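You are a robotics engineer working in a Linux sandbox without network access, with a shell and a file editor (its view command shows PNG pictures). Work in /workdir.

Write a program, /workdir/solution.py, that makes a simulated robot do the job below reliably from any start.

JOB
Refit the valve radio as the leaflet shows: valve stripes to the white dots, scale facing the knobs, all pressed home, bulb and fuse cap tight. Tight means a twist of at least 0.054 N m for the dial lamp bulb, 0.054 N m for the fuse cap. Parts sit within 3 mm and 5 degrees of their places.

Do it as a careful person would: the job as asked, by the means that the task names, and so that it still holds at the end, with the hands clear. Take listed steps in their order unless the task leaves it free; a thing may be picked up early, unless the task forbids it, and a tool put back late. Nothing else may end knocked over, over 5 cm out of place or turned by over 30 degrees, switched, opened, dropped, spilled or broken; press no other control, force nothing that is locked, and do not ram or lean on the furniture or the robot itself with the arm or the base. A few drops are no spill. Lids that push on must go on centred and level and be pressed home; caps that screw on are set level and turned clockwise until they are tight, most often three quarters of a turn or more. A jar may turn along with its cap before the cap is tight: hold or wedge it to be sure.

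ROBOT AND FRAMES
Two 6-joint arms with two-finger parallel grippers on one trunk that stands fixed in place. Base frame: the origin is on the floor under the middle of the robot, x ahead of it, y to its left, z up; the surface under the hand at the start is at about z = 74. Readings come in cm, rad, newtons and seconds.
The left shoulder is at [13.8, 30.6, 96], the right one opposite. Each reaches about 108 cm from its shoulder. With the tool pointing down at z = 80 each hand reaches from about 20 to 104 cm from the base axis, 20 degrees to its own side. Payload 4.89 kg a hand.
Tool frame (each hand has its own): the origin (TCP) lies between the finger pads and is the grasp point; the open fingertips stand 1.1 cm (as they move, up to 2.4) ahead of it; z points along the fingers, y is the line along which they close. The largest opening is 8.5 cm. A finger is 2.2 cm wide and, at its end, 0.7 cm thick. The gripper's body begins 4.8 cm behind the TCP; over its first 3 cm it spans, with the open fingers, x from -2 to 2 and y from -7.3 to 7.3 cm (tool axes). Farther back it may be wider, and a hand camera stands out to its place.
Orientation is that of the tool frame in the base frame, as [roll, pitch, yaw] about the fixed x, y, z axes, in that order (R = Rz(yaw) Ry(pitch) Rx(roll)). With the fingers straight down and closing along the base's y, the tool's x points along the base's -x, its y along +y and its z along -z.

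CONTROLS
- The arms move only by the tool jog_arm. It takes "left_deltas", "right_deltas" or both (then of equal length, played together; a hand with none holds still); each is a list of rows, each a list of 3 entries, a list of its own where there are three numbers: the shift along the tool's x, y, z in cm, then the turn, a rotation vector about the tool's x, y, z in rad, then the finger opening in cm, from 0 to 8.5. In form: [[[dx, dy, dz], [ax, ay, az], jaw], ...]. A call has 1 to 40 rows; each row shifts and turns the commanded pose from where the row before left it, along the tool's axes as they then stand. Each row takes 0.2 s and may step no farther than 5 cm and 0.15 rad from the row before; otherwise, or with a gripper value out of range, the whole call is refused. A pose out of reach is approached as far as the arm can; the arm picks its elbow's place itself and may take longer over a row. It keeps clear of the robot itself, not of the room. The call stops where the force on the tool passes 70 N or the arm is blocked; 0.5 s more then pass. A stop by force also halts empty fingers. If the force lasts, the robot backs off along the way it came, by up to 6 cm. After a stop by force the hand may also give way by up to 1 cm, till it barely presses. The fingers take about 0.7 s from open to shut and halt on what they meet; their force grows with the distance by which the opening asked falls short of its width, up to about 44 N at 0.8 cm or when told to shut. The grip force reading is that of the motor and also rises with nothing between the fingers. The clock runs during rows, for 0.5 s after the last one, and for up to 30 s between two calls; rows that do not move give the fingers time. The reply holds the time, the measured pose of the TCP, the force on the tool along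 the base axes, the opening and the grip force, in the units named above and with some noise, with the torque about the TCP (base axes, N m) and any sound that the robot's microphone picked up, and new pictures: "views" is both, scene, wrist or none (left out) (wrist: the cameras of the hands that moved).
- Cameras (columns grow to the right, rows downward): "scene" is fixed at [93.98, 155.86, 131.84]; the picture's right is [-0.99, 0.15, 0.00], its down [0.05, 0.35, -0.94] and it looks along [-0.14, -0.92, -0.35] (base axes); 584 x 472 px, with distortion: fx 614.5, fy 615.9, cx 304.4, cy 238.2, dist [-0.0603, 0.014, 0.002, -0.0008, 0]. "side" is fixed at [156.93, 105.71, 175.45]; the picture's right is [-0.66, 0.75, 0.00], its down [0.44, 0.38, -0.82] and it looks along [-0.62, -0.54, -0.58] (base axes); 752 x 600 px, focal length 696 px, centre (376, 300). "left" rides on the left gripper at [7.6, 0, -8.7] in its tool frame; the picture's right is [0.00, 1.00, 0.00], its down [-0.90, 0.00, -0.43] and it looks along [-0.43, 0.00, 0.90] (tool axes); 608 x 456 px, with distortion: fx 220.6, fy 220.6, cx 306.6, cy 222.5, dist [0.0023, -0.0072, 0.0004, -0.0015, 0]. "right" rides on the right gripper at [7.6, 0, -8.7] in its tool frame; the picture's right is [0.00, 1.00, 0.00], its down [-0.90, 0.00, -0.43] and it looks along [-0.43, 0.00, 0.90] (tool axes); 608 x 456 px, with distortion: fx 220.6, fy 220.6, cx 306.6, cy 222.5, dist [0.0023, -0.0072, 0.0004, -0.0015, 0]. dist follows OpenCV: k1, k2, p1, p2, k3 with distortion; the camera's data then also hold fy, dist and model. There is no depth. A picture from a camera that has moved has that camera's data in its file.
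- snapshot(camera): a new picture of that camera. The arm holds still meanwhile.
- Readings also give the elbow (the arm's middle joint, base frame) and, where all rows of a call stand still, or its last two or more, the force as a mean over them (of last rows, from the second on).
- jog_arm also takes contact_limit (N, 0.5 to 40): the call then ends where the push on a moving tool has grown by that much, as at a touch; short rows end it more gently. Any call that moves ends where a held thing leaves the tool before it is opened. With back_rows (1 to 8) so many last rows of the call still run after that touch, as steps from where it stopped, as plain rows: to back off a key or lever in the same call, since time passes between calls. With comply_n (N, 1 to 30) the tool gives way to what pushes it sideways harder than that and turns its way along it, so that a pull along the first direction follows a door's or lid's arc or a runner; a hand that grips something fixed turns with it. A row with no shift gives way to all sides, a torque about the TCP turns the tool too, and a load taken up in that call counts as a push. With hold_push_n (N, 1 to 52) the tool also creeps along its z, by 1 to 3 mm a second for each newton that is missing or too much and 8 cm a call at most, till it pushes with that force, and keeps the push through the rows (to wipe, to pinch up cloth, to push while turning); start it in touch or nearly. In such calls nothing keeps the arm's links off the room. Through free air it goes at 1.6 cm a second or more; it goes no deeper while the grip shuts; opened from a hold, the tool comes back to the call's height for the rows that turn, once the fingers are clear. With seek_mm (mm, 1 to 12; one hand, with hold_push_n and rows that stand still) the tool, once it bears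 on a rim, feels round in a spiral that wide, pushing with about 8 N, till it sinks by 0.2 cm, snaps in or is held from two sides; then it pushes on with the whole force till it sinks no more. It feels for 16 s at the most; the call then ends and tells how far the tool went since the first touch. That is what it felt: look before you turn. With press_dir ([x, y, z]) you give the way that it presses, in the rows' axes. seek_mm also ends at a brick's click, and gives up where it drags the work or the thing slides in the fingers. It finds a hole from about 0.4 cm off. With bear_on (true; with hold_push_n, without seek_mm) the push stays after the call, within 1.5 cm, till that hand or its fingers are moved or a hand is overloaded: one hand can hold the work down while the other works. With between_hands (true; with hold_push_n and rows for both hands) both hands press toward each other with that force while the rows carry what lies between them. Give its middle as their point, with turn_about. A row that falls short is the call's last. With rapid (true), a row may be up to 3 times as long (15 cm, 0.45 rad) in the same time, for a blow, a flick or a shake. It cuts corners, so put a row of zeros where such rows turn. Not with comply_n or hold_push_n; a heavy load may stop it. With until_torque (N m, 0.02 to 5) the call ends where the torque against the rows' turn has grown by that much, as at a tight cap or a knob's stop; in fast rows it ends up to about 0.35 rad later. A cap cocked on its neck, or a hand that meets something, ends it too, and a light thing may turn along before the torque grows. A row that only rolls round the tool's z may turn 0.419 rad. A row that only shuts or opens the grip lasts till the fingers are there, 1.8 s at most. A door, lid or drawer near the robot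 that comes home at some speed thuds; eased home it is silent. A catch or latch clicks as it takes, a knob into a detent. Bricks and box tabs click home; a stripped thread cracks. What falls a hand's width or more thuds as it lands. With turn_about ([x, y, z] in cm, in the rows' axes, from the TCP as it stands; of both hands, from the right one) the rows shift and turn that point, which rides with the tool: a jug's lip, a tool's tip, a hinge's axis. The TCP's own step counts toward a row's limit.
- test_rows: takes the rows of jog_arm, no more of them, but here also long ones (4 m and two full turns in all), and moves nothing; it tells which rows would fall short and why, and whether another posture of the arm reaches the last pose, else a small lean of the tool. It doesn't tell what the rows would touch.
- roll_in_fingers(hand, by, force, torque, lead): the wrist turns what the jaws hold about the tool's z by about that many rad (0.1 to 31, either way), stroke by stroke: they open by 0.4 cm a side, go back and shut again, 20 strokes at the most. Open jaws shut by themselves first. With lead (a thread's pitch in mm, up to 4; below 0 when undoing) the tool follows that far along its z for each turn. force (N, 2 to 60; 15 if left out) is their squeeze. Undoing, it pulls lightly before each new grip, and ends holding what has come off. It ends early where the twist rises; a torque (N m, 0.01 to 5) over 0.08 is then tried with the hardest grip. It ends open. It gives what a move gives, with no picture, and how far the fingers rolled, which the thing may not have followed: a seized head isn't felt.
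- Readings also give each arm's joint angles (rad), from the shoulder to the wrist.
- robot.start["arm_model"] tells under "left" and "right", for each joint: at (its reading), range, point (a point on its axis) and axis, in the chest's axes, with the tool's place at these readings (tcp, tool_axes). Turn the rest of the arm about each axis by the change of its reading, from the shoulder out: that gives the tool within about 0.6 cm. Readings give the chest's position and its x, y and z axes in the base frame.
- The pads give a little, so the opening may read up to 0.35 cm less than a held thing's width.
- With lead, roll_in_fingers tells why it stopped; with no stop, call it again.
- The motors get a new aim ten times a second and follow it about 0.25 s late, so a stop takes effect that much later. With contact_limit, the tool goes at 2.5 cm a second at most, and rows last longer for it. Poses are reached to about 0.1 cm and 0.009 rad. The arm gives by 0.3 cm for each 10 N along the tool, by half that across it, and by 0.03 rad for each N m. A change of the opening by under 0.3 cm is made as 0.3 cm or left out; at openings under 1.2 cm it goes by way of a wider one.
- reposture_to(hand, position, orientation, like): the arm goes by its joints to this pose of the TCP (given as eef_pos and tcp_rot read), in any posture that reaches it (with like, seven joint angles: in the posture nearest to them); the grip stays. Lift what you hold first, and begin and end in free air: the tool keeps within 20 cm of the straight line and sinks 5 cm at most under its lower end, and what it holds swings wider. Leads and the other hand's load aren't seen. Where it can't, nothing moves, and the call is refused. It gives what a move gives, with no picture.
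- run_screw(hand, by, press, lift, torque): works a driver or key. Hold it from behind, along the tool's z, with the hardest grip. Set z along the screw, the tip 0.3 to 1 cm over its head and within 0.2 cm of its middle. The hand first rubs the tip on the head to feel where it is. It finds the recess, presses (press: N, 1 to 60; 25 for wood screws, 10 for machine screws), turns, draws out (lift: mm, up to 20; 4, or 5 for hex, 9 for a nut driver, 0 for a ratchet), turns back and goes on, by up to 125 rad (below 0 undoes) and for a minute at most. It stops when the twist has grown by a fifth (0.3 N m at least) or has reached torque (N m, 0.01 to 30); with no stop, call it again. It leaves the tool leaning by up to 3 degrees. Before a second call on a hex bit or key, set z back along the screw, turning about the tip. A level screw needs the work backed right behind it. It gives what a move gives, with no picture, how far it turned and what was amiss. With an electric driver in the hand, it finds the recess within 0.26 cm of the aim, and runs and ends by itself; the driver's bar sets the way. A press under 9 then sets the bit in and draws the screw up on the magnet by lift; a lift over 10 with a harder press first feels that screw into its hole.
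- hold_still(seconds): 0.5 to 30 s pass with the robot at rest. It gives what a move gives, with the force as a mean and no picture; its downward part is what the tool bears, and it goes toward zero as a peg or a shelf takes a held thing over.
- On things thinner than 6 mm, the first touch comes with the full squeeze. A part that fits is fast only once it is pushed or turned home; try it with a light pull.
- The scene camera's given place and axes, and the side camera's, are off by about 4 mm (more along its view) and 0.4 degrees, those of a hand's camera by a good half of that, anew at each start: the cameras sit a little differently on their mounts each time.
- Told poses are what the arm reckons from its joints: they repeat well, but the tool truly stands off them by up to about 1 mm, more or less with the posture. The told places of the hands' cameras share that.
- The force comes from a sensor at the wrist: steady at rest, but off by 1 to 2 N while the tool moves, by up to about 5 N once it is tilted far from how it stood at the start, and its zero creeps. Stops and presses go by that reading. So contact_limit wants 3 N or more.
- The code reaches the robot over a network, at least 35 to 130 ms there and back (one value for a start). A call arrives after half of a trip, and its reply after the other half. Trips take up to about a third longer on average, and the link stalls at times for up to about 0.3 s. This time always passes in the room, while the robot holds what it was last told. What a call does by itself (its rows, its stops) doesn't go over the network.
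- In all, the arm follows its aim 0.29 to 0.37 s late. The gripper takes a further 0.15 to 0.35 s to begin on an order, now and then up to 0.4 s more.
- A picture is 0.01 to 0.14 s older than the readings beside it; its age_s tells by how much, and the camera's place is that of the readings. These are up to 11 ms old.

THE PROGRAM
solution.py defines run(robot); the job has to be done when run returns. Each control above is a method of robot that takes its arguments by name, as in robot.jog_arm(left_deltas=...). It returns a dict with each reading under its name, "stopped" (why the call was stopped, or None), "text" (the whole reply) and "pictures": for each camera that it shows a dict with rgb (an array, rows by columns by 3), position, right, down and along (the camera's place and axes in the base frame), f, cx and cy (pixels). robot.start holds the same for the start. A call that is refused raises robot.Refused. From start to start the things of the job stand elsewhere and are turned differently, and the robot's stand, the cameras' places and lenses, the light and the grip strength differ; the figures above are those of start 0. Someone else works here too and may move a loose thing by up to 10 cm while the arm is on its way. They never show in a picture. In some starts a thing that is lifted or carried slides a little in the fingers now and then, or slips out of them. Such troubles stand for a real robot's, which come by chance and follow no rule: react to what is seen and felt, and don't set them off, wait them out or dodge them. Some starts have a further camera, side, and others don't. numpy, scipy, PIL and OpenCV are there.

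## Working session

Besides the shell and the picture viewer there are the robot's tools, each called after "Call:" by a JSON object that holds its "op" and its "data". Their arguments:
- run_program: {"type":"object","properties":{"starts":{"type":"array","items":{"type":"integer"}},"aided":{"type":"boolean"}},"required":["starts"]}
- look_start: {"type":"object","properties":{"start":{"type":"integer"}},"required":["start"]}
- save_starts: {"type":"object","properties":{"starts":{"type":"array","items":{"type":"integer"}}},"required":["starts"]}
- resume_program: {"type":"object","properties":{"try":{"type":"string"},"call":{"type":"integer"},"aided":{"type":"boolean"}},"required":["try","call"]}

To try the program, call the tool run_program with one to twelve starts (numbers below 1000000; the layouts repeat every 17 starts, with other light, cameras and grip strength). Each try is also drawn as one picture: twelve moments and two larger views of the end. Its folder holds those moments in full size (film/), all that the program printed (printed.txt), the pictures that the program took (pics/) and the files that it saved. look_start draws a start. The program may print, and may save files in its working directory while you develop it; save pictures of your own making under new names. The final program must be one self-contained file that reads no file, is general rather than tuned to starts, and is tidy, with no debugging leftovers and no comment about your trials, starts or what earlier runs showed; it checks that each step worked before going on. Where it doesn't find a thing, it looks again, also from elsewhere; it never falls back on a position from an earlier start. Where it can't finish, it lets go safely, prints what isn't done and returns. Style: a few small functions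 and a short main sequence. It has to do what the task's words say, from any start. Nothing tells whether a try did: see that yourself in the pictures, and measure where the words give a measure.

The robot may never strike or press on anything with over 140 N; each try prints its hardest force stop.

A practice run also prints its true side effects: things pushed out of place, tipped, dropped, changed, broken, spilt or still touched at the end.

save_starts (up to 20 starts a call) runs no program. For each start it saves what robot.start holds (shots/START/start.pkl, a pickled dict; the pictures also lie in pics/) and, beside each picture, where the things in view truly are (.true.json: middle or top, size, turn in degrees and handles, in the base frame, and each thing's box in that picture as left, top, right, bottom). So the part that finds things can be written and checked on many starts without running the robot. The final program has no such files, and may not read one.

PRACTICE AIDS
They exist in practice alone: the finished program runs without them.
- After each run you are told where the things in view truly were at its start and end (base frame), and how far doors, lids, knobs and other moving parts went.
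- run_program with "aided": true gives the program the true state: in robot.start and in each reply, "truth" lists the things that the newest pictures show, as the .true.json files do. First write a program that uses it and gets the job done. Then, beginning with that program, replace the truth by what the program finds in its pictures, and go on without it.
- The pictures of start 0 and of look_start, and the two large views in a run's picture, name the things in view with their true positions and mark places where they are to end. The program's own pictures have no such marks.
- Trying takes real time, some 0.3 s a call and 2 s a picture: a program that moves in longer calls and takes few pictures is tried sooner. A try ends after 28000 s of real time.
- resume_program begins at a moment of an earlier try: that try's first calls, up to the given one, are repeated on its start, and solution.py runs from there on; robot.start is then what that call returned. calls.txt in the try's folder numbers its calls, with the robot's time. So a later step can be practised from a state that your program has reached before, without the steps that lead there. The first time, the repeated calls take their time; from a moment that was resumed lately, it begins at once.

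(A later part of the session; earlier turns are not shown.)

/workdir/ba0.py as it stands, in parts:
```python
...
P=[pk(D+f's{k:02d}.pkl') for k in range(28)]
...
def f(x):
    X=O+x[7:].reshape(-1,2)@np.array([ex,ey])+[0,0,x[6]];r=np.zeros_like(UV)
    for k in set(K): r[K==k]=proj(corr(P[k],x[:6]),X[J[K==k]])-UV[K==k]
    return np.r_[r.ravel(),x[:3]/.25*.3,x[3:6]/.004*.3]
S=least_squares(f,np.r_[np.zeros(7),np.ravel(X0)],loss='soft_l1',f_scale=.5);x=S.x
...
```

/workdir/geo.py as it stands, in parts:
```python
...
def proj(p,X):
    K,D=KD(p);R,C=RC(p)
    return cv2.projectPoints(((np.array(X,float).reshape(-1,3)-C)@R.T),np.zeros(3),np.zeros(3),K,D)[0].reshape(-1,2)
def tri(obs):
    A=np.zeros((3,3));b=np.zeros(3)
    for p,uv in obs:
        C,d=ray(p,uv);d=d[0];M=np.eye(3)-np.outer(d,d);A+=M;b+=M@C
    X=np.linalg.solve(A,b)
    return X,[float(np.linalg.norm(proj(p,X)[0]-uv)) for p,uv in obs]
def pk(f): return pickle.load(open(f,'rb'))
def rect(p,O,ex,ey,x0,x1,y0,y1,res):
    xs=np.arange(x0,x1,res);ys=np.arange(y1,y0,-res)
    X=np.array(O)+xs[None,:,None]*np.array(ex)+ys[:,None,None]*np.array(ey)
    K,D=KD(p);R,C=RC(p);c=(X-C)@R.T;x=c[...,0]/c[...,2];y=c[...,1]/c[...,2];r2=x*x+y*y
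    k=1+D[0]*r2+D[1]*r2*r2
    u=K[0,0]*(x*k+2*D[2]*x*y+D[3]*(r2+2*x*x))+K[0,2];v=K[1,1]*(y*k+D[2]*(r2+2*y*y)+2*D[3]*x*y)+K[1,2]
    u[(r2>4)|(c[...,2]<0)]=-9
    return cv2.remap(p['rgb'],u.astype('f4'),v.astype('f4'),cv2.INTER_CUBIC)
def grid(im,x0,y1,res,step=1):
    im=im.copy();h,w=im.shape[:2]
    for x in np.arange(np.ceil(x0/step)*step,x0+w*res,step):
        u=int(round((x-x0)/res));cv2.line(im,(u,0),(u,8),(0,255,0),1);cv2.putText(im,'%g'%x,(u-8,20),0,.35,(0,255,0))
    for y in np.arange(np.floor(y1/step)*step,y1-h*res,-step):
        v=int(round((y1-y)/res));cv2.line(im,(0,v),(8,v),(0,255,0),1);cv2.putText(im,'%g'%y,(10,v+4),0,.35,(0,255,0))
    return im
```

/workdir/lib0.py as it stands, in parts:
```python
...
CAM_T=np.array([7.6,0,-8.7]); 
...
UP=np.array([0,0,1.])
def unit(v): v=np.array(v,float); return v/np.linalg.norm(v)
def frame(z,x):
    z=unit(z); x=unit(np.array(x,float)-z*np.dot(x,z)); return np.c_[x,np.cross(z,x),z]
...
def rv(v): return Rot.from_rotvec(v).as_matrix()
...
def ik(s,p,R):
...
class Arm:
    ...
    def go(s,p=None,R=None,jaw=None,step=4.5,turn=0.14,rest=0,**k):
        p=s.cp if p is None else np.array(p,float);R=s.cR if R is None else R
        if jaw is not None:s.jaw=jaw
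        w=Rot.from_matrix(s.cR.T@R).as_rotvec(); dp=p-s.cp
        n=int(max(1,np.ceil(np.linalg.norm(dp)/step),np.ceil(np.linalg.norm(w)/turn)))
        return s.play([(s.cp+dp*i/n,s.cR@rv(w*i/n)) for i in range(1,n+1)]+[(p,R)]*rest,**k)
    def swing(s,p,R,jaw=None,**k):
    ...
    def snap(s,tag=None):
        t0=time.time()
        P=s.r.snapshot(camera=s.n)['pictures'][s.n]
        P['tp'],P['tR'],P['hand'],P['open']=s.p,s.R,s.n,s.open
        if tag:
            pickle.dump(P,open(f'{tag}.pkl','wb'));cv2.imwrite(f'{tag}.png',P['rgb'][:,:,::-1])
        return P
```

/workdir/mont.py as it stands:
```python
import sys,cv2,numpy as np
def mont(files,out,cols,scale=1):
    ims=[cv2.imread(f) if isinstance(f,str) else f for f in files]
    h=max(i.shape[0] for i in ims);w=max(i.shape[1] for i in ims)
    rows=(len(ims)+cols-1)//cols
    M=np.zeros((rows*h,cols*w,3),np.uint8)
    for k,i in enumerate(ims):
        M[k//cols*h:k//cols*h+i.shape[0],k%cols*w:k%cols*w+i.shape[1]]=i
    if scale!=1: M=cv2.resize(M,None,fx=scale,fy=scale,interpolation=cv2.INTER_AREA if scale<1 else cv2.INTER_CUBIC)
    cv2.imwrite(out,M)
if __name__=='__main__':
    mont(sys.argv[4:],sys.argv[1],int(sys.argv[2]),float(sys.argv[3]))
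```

```bash
cd /workdir; sed -i 's|x\[:3\]/.25\*.3,|x[:3]/.25*.3+30*(x[1:3]@[-.431,.902]),|; s|^pickle.dump.*|off=X[:20].mean(0)-[0,-1.225];c,sn=np.cos(a),np.sin(a);e1=ex*c+ey*sn;e2=-ex*sn+ey*c;F=(O+[0,0,x[6]]+off[0]*e1+off[1]*e2,e1,e2);print(F)\npickle.dump(([corr(p,x[:6]) for p in [pk(D+f"s{k:02d}.pkl") for k in range(31)]],F),open("ba0.pkl","wb"))|' ba0.py; python3 ba0.py | (head -2; tail -1)
cat > meas.py <<'E'
from geo import *
from mont import mont
P,(O,e1,e2)=pk('ba0.pkl');UP=np.array([0,0,1.])
def crops(x,y,z,ks,h=1.6,res=.0125,F=None):
    o,a,b=F or (O,e1,e2)
    out=[]
    for k in ks:
        im=rect(P[k],o+UP*z,a,b,x-h,x+h,y-h,y+h,res);im=(255*(im/255.)**.6).astype('u1')[:,:,::-1].copy();n=im.shape[0]//2
        for t in np.arange(-3,3.1,.5):
            u=int(n+t/res);cv2.line(im,(u,n-3),(u,n+3),(0,255,0));cv2.line(im,(n-3,u),(n+3,u),(0,255,0))
        cv2.putText(im,f'{k} {x},{y},{z}',(2,12),0,.4,(0,0,255));out.append(im)
    return out
def W(x,y,z): return O+x*e1+y*e2+z*UP
def tric(obs,h=1.6,res=.0125):
    # obs: (k,x,y,z) apparent positions on plane z
    X,r=tri([(P[k],proj(P[k],W(x,y,z))[0]) for k,x,y,z in obs]);d=X-O
    return np.round([d@e1,d@e2,d[2]],2),np.round(r,1)
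E
python3 - <<'E'
from meas import *
ims=crops(13,-8,1.8,[7,9,26,27,20,23,15])+crops(-13.5,-8,3,[11,10,9,3,20,19,2])+crops(15,5.2,2.6,[7,26,27,23,20,21,2])+crops(13,-1.3,1,[7,9,26,27,20,23,14])
mont(ims,'v/a.png',7)
E
```

```text
490
[ 0.184 -0.007 -0.005  0.003 -0.001 -0.002  0.203] 0.3212494230747736 0.17795824346265476
```

View /workdir/v/a.png

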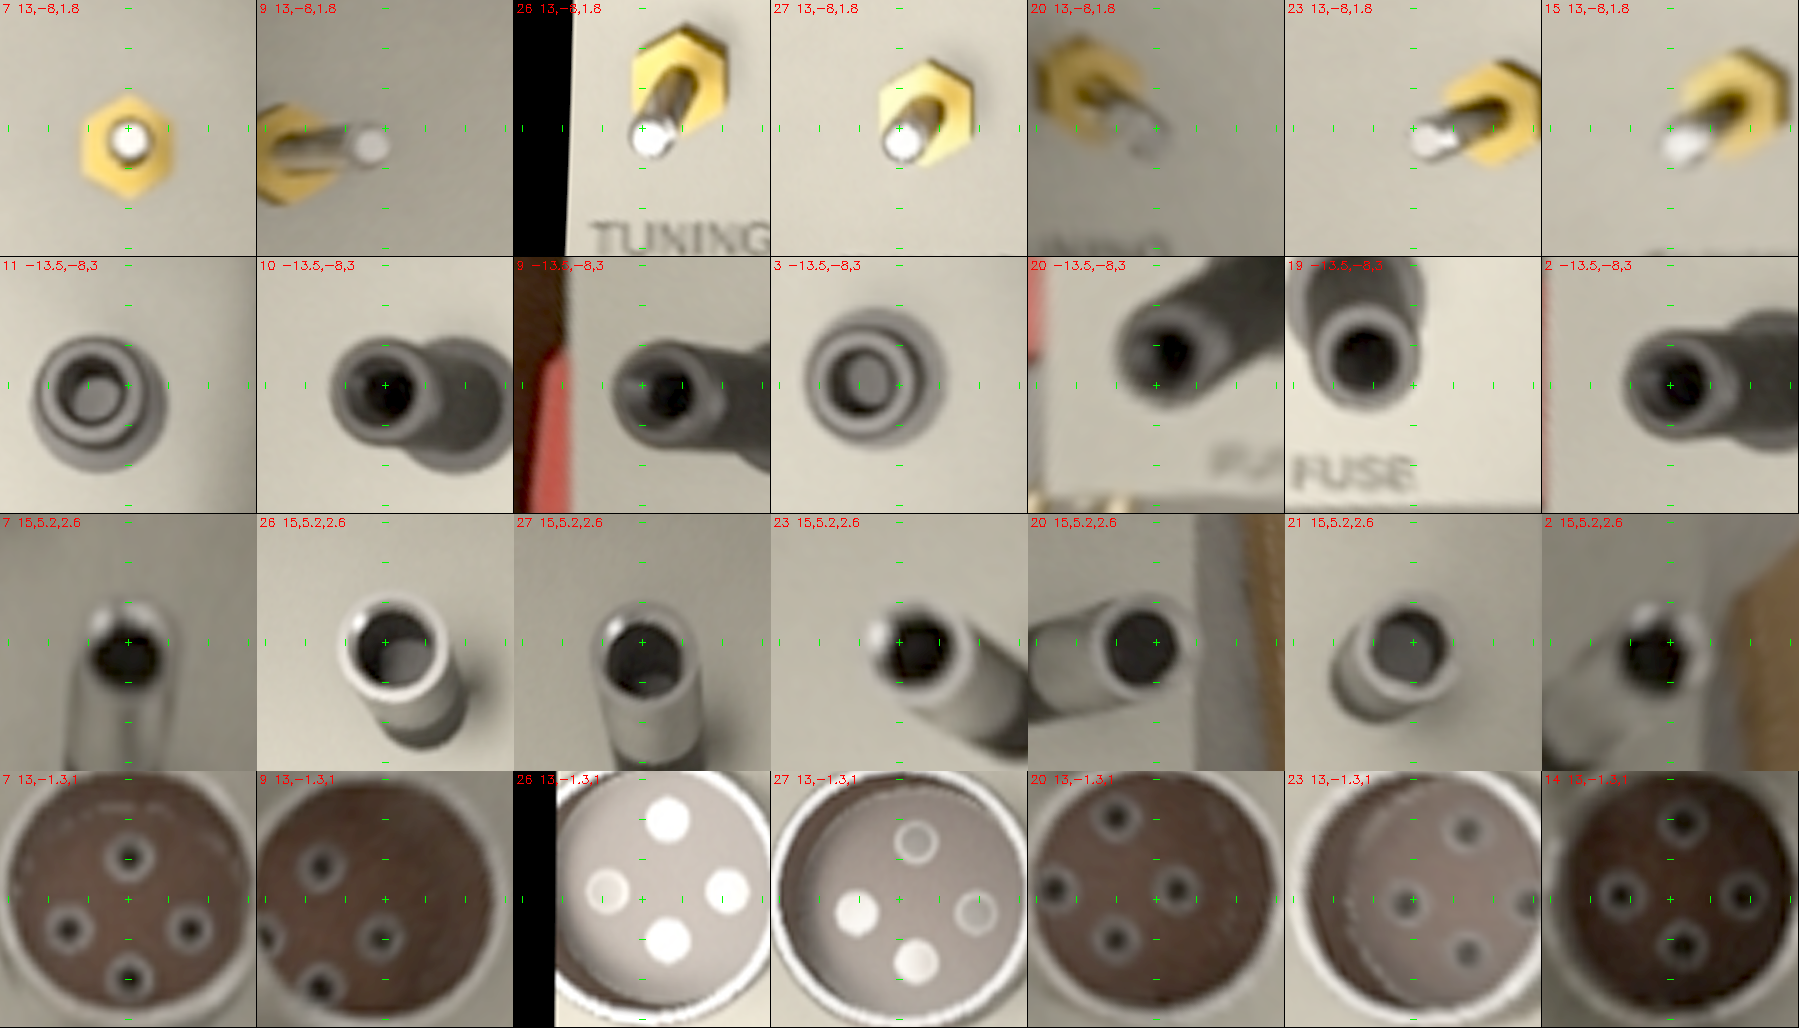

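```bash
cd /workdir; python3 - <<'E'
from meas import *
def T(x,y,z,obs): print(tric([(k,x+(u-128)*.0125,y-(v-128)*.0125,z) for k,u,v in obs]))
T(13,-8,1.8,[(7,129,139),(9,112,145),(26,137,139),(27,132,142),(23,148,138)])
T(-13.5,-8,3,[(11,88,132),(10,126,134),(3,91,124),(19,81,101),(20,137,98)])
T(15,5.2,2.6,[(26,136,134),(27,130,143),(20,113,132),(21,122,134),(23,149,139)])
ims=crops(12.8,10,5,[23,24,20,21,13,14,15])+crops(-7,10,5,[2,4,5,9,11,22,18])+crops(12.8,10,0,[23,24,26,27,13,14,21])+crops(-7,10,0,[2,4,5,9,11,22,18])
mont(ims,'v/a.png',7)
E
```

```text
(array([13.03, -8.2 ,  1.57]), array([1.3, 0.6, 1.3, 1.2, 0.9]))
(array([-14.02,  -7.99,   2.15]), array([0.6, 0.8, 0.4, 0.2, 0.3]))
(array([15.02,  5.21,  2.26]), array([0.7, 0.9, 0.3, 0.6, 0.4]))
```

View /workdir/v/a.png

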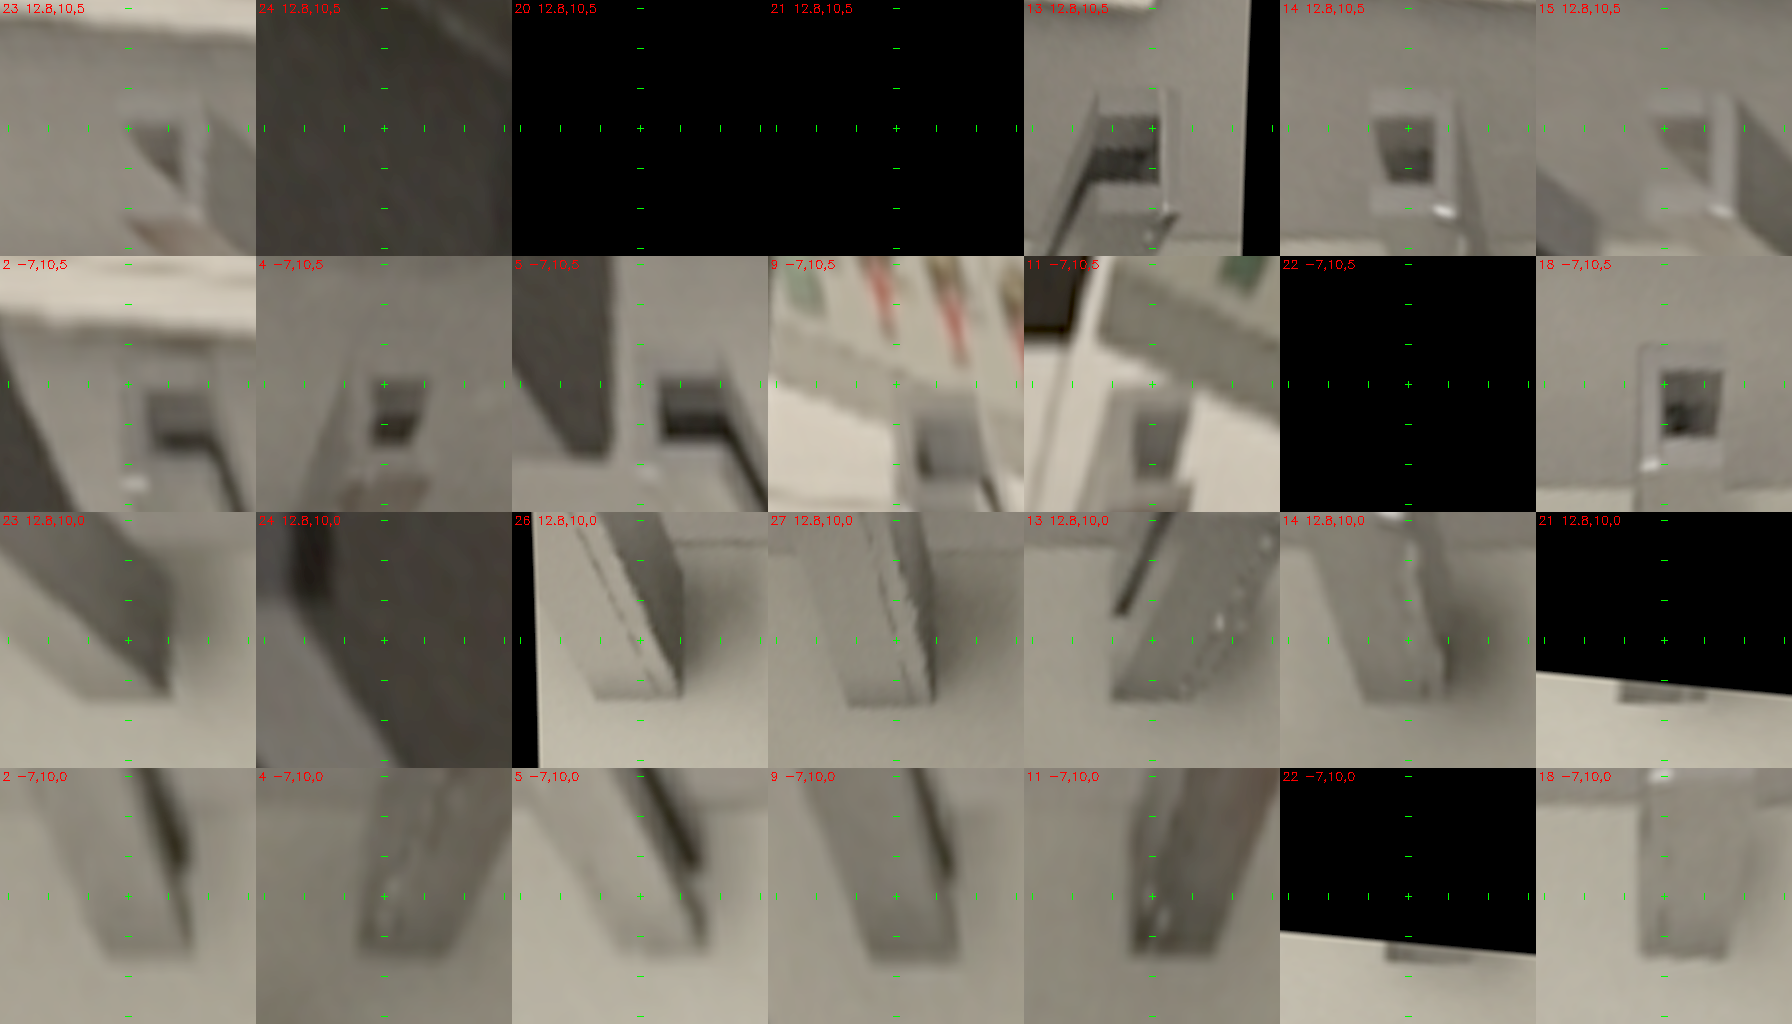

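```bash
cd /workdir; python3 - <<'E'
from meas import *
a=np.radians(-129);f1=np.array([np.cos(a),np.sin(a),0]);f2=np.cross(UP,f1);o=np.array([48.6,1.0,76.2])
for n,p in [('fuse',(48.6,8.9)),('can',(64.7,2.6)),('can',(60.8,-2.2)),('knob',(59.9,6.2)),('knob',(56.5,1.9))]:
    d=np.r_[p,76.2]-o;print(n,round(d@f1,2),round(d@f2,2))
ims=[grid(rect(P[k],o,f1,f2,-15,5,-17,17,.04),-15,17,.04)[:,:,::-1] for k in (24,23,26)]
mont(ims,'v/a.png',3)
E
```

```text
fuse -6.14 -4.97
can -11.38 11.51
can -5.19 11.5
knob -11.15 5.51
knob -5.67 5.57
```

View /workdir/v/a.png

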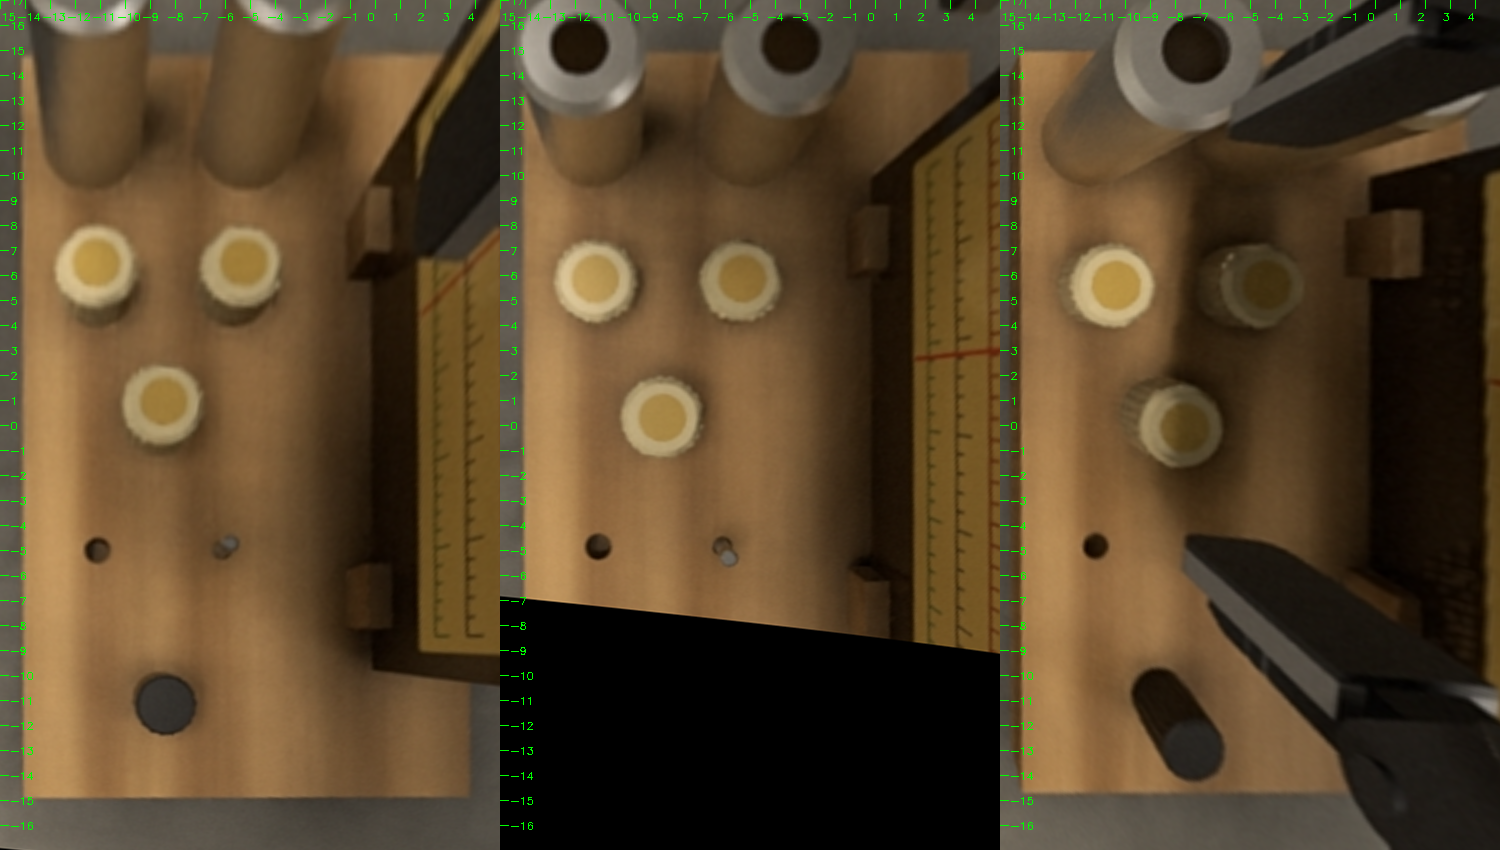

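```bash
cd /workdir
cat > ex1.py <<'E'
def run(robot):
    T={(t['name'],tuple(t['centre'])):t for t in robot.start['truth']}
    pickle.dump(list(T.values()),open('truth.pkl','wb'))
    ch=[t for t in T.values() if 'chassis' in t['name']][0]
    sc=[t for t in T.values() if 'scale' in t['name']][0]
    A=Arm(robot,'left' if ch['centre'][1]>0 else 'right');H=Arm(robot,'right' if ch['centre'][1]>0 else 'left')
    H.go([30,40*H.s,112]);B=np.array([6,42*A.s,0.])
    A.go(A.p*[1,1,0]+UP*110)
    k=0
    def view(T,h,far):
        nonlocal k
        T=np.array([T[0],T[1],74.]);r=unit((T-B)*[1,1,0])
        for back in np.arange(0,40,2.):
            for tilt in ([25,35,45] if far else [0]):
                t=np.radians(tilt);z=r*np.sin(t)-UP*np.cos(t)
                R=frame(z,rv(UP*.45*A.s)@r if far else -r);p=T+UP*h-r*(back+(0 if far else 5))-R@CAM_T
                q=ik(A.s,p,R)
                if q is not None and q[3]>.3 and abs(q[6])<3:
                    A.swing(p,R,rest=0,quiet=True) if False else A.swing(p,R,quiet=True)
                    A.go(quiet=True);A.snap(f's{k:02d}');k+=1;return
    c=np.array(ch['centre']);ae=np.array([t for t in T.values() if 'aerial' in t['name']][0]['centre']);s=np.array(sc['centre'])
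    u=unit([1,1,0]) if A.s>0 else unit([1,0,0]);v=np.cross(UP,u)
    for a,b in [(-25,5),(0,12),(0,0),(15,18),(15,0),(32,18),(32,0)]: view(c+u*a+v*b,44,False)
    view(s+u*6,26,False)
    for a,b in [(-8,0),(8,0),(8,15),(-8,15)]: view(c+u*a+v*b,26,False)
    A.go(A.cp+UP*12,quiet=True)
    view(c+u*30+v*15,44,True)
    view(c+u*35,44,True)
    L=[t for t in T.values() if t['name'].split()[-1] in('valve','capacitor','plug','aerial') or 'coil' in t['name']]
    L.sort(key=lambda t:np.arctan2(t['centre'][1]-B[1],t['centre'][0]-B[0]))
    for t in L[::-1]: view(t['centre'],26,True)
E
cat lib0.py ex1.py > solution.py
```

```text
(no output)
```

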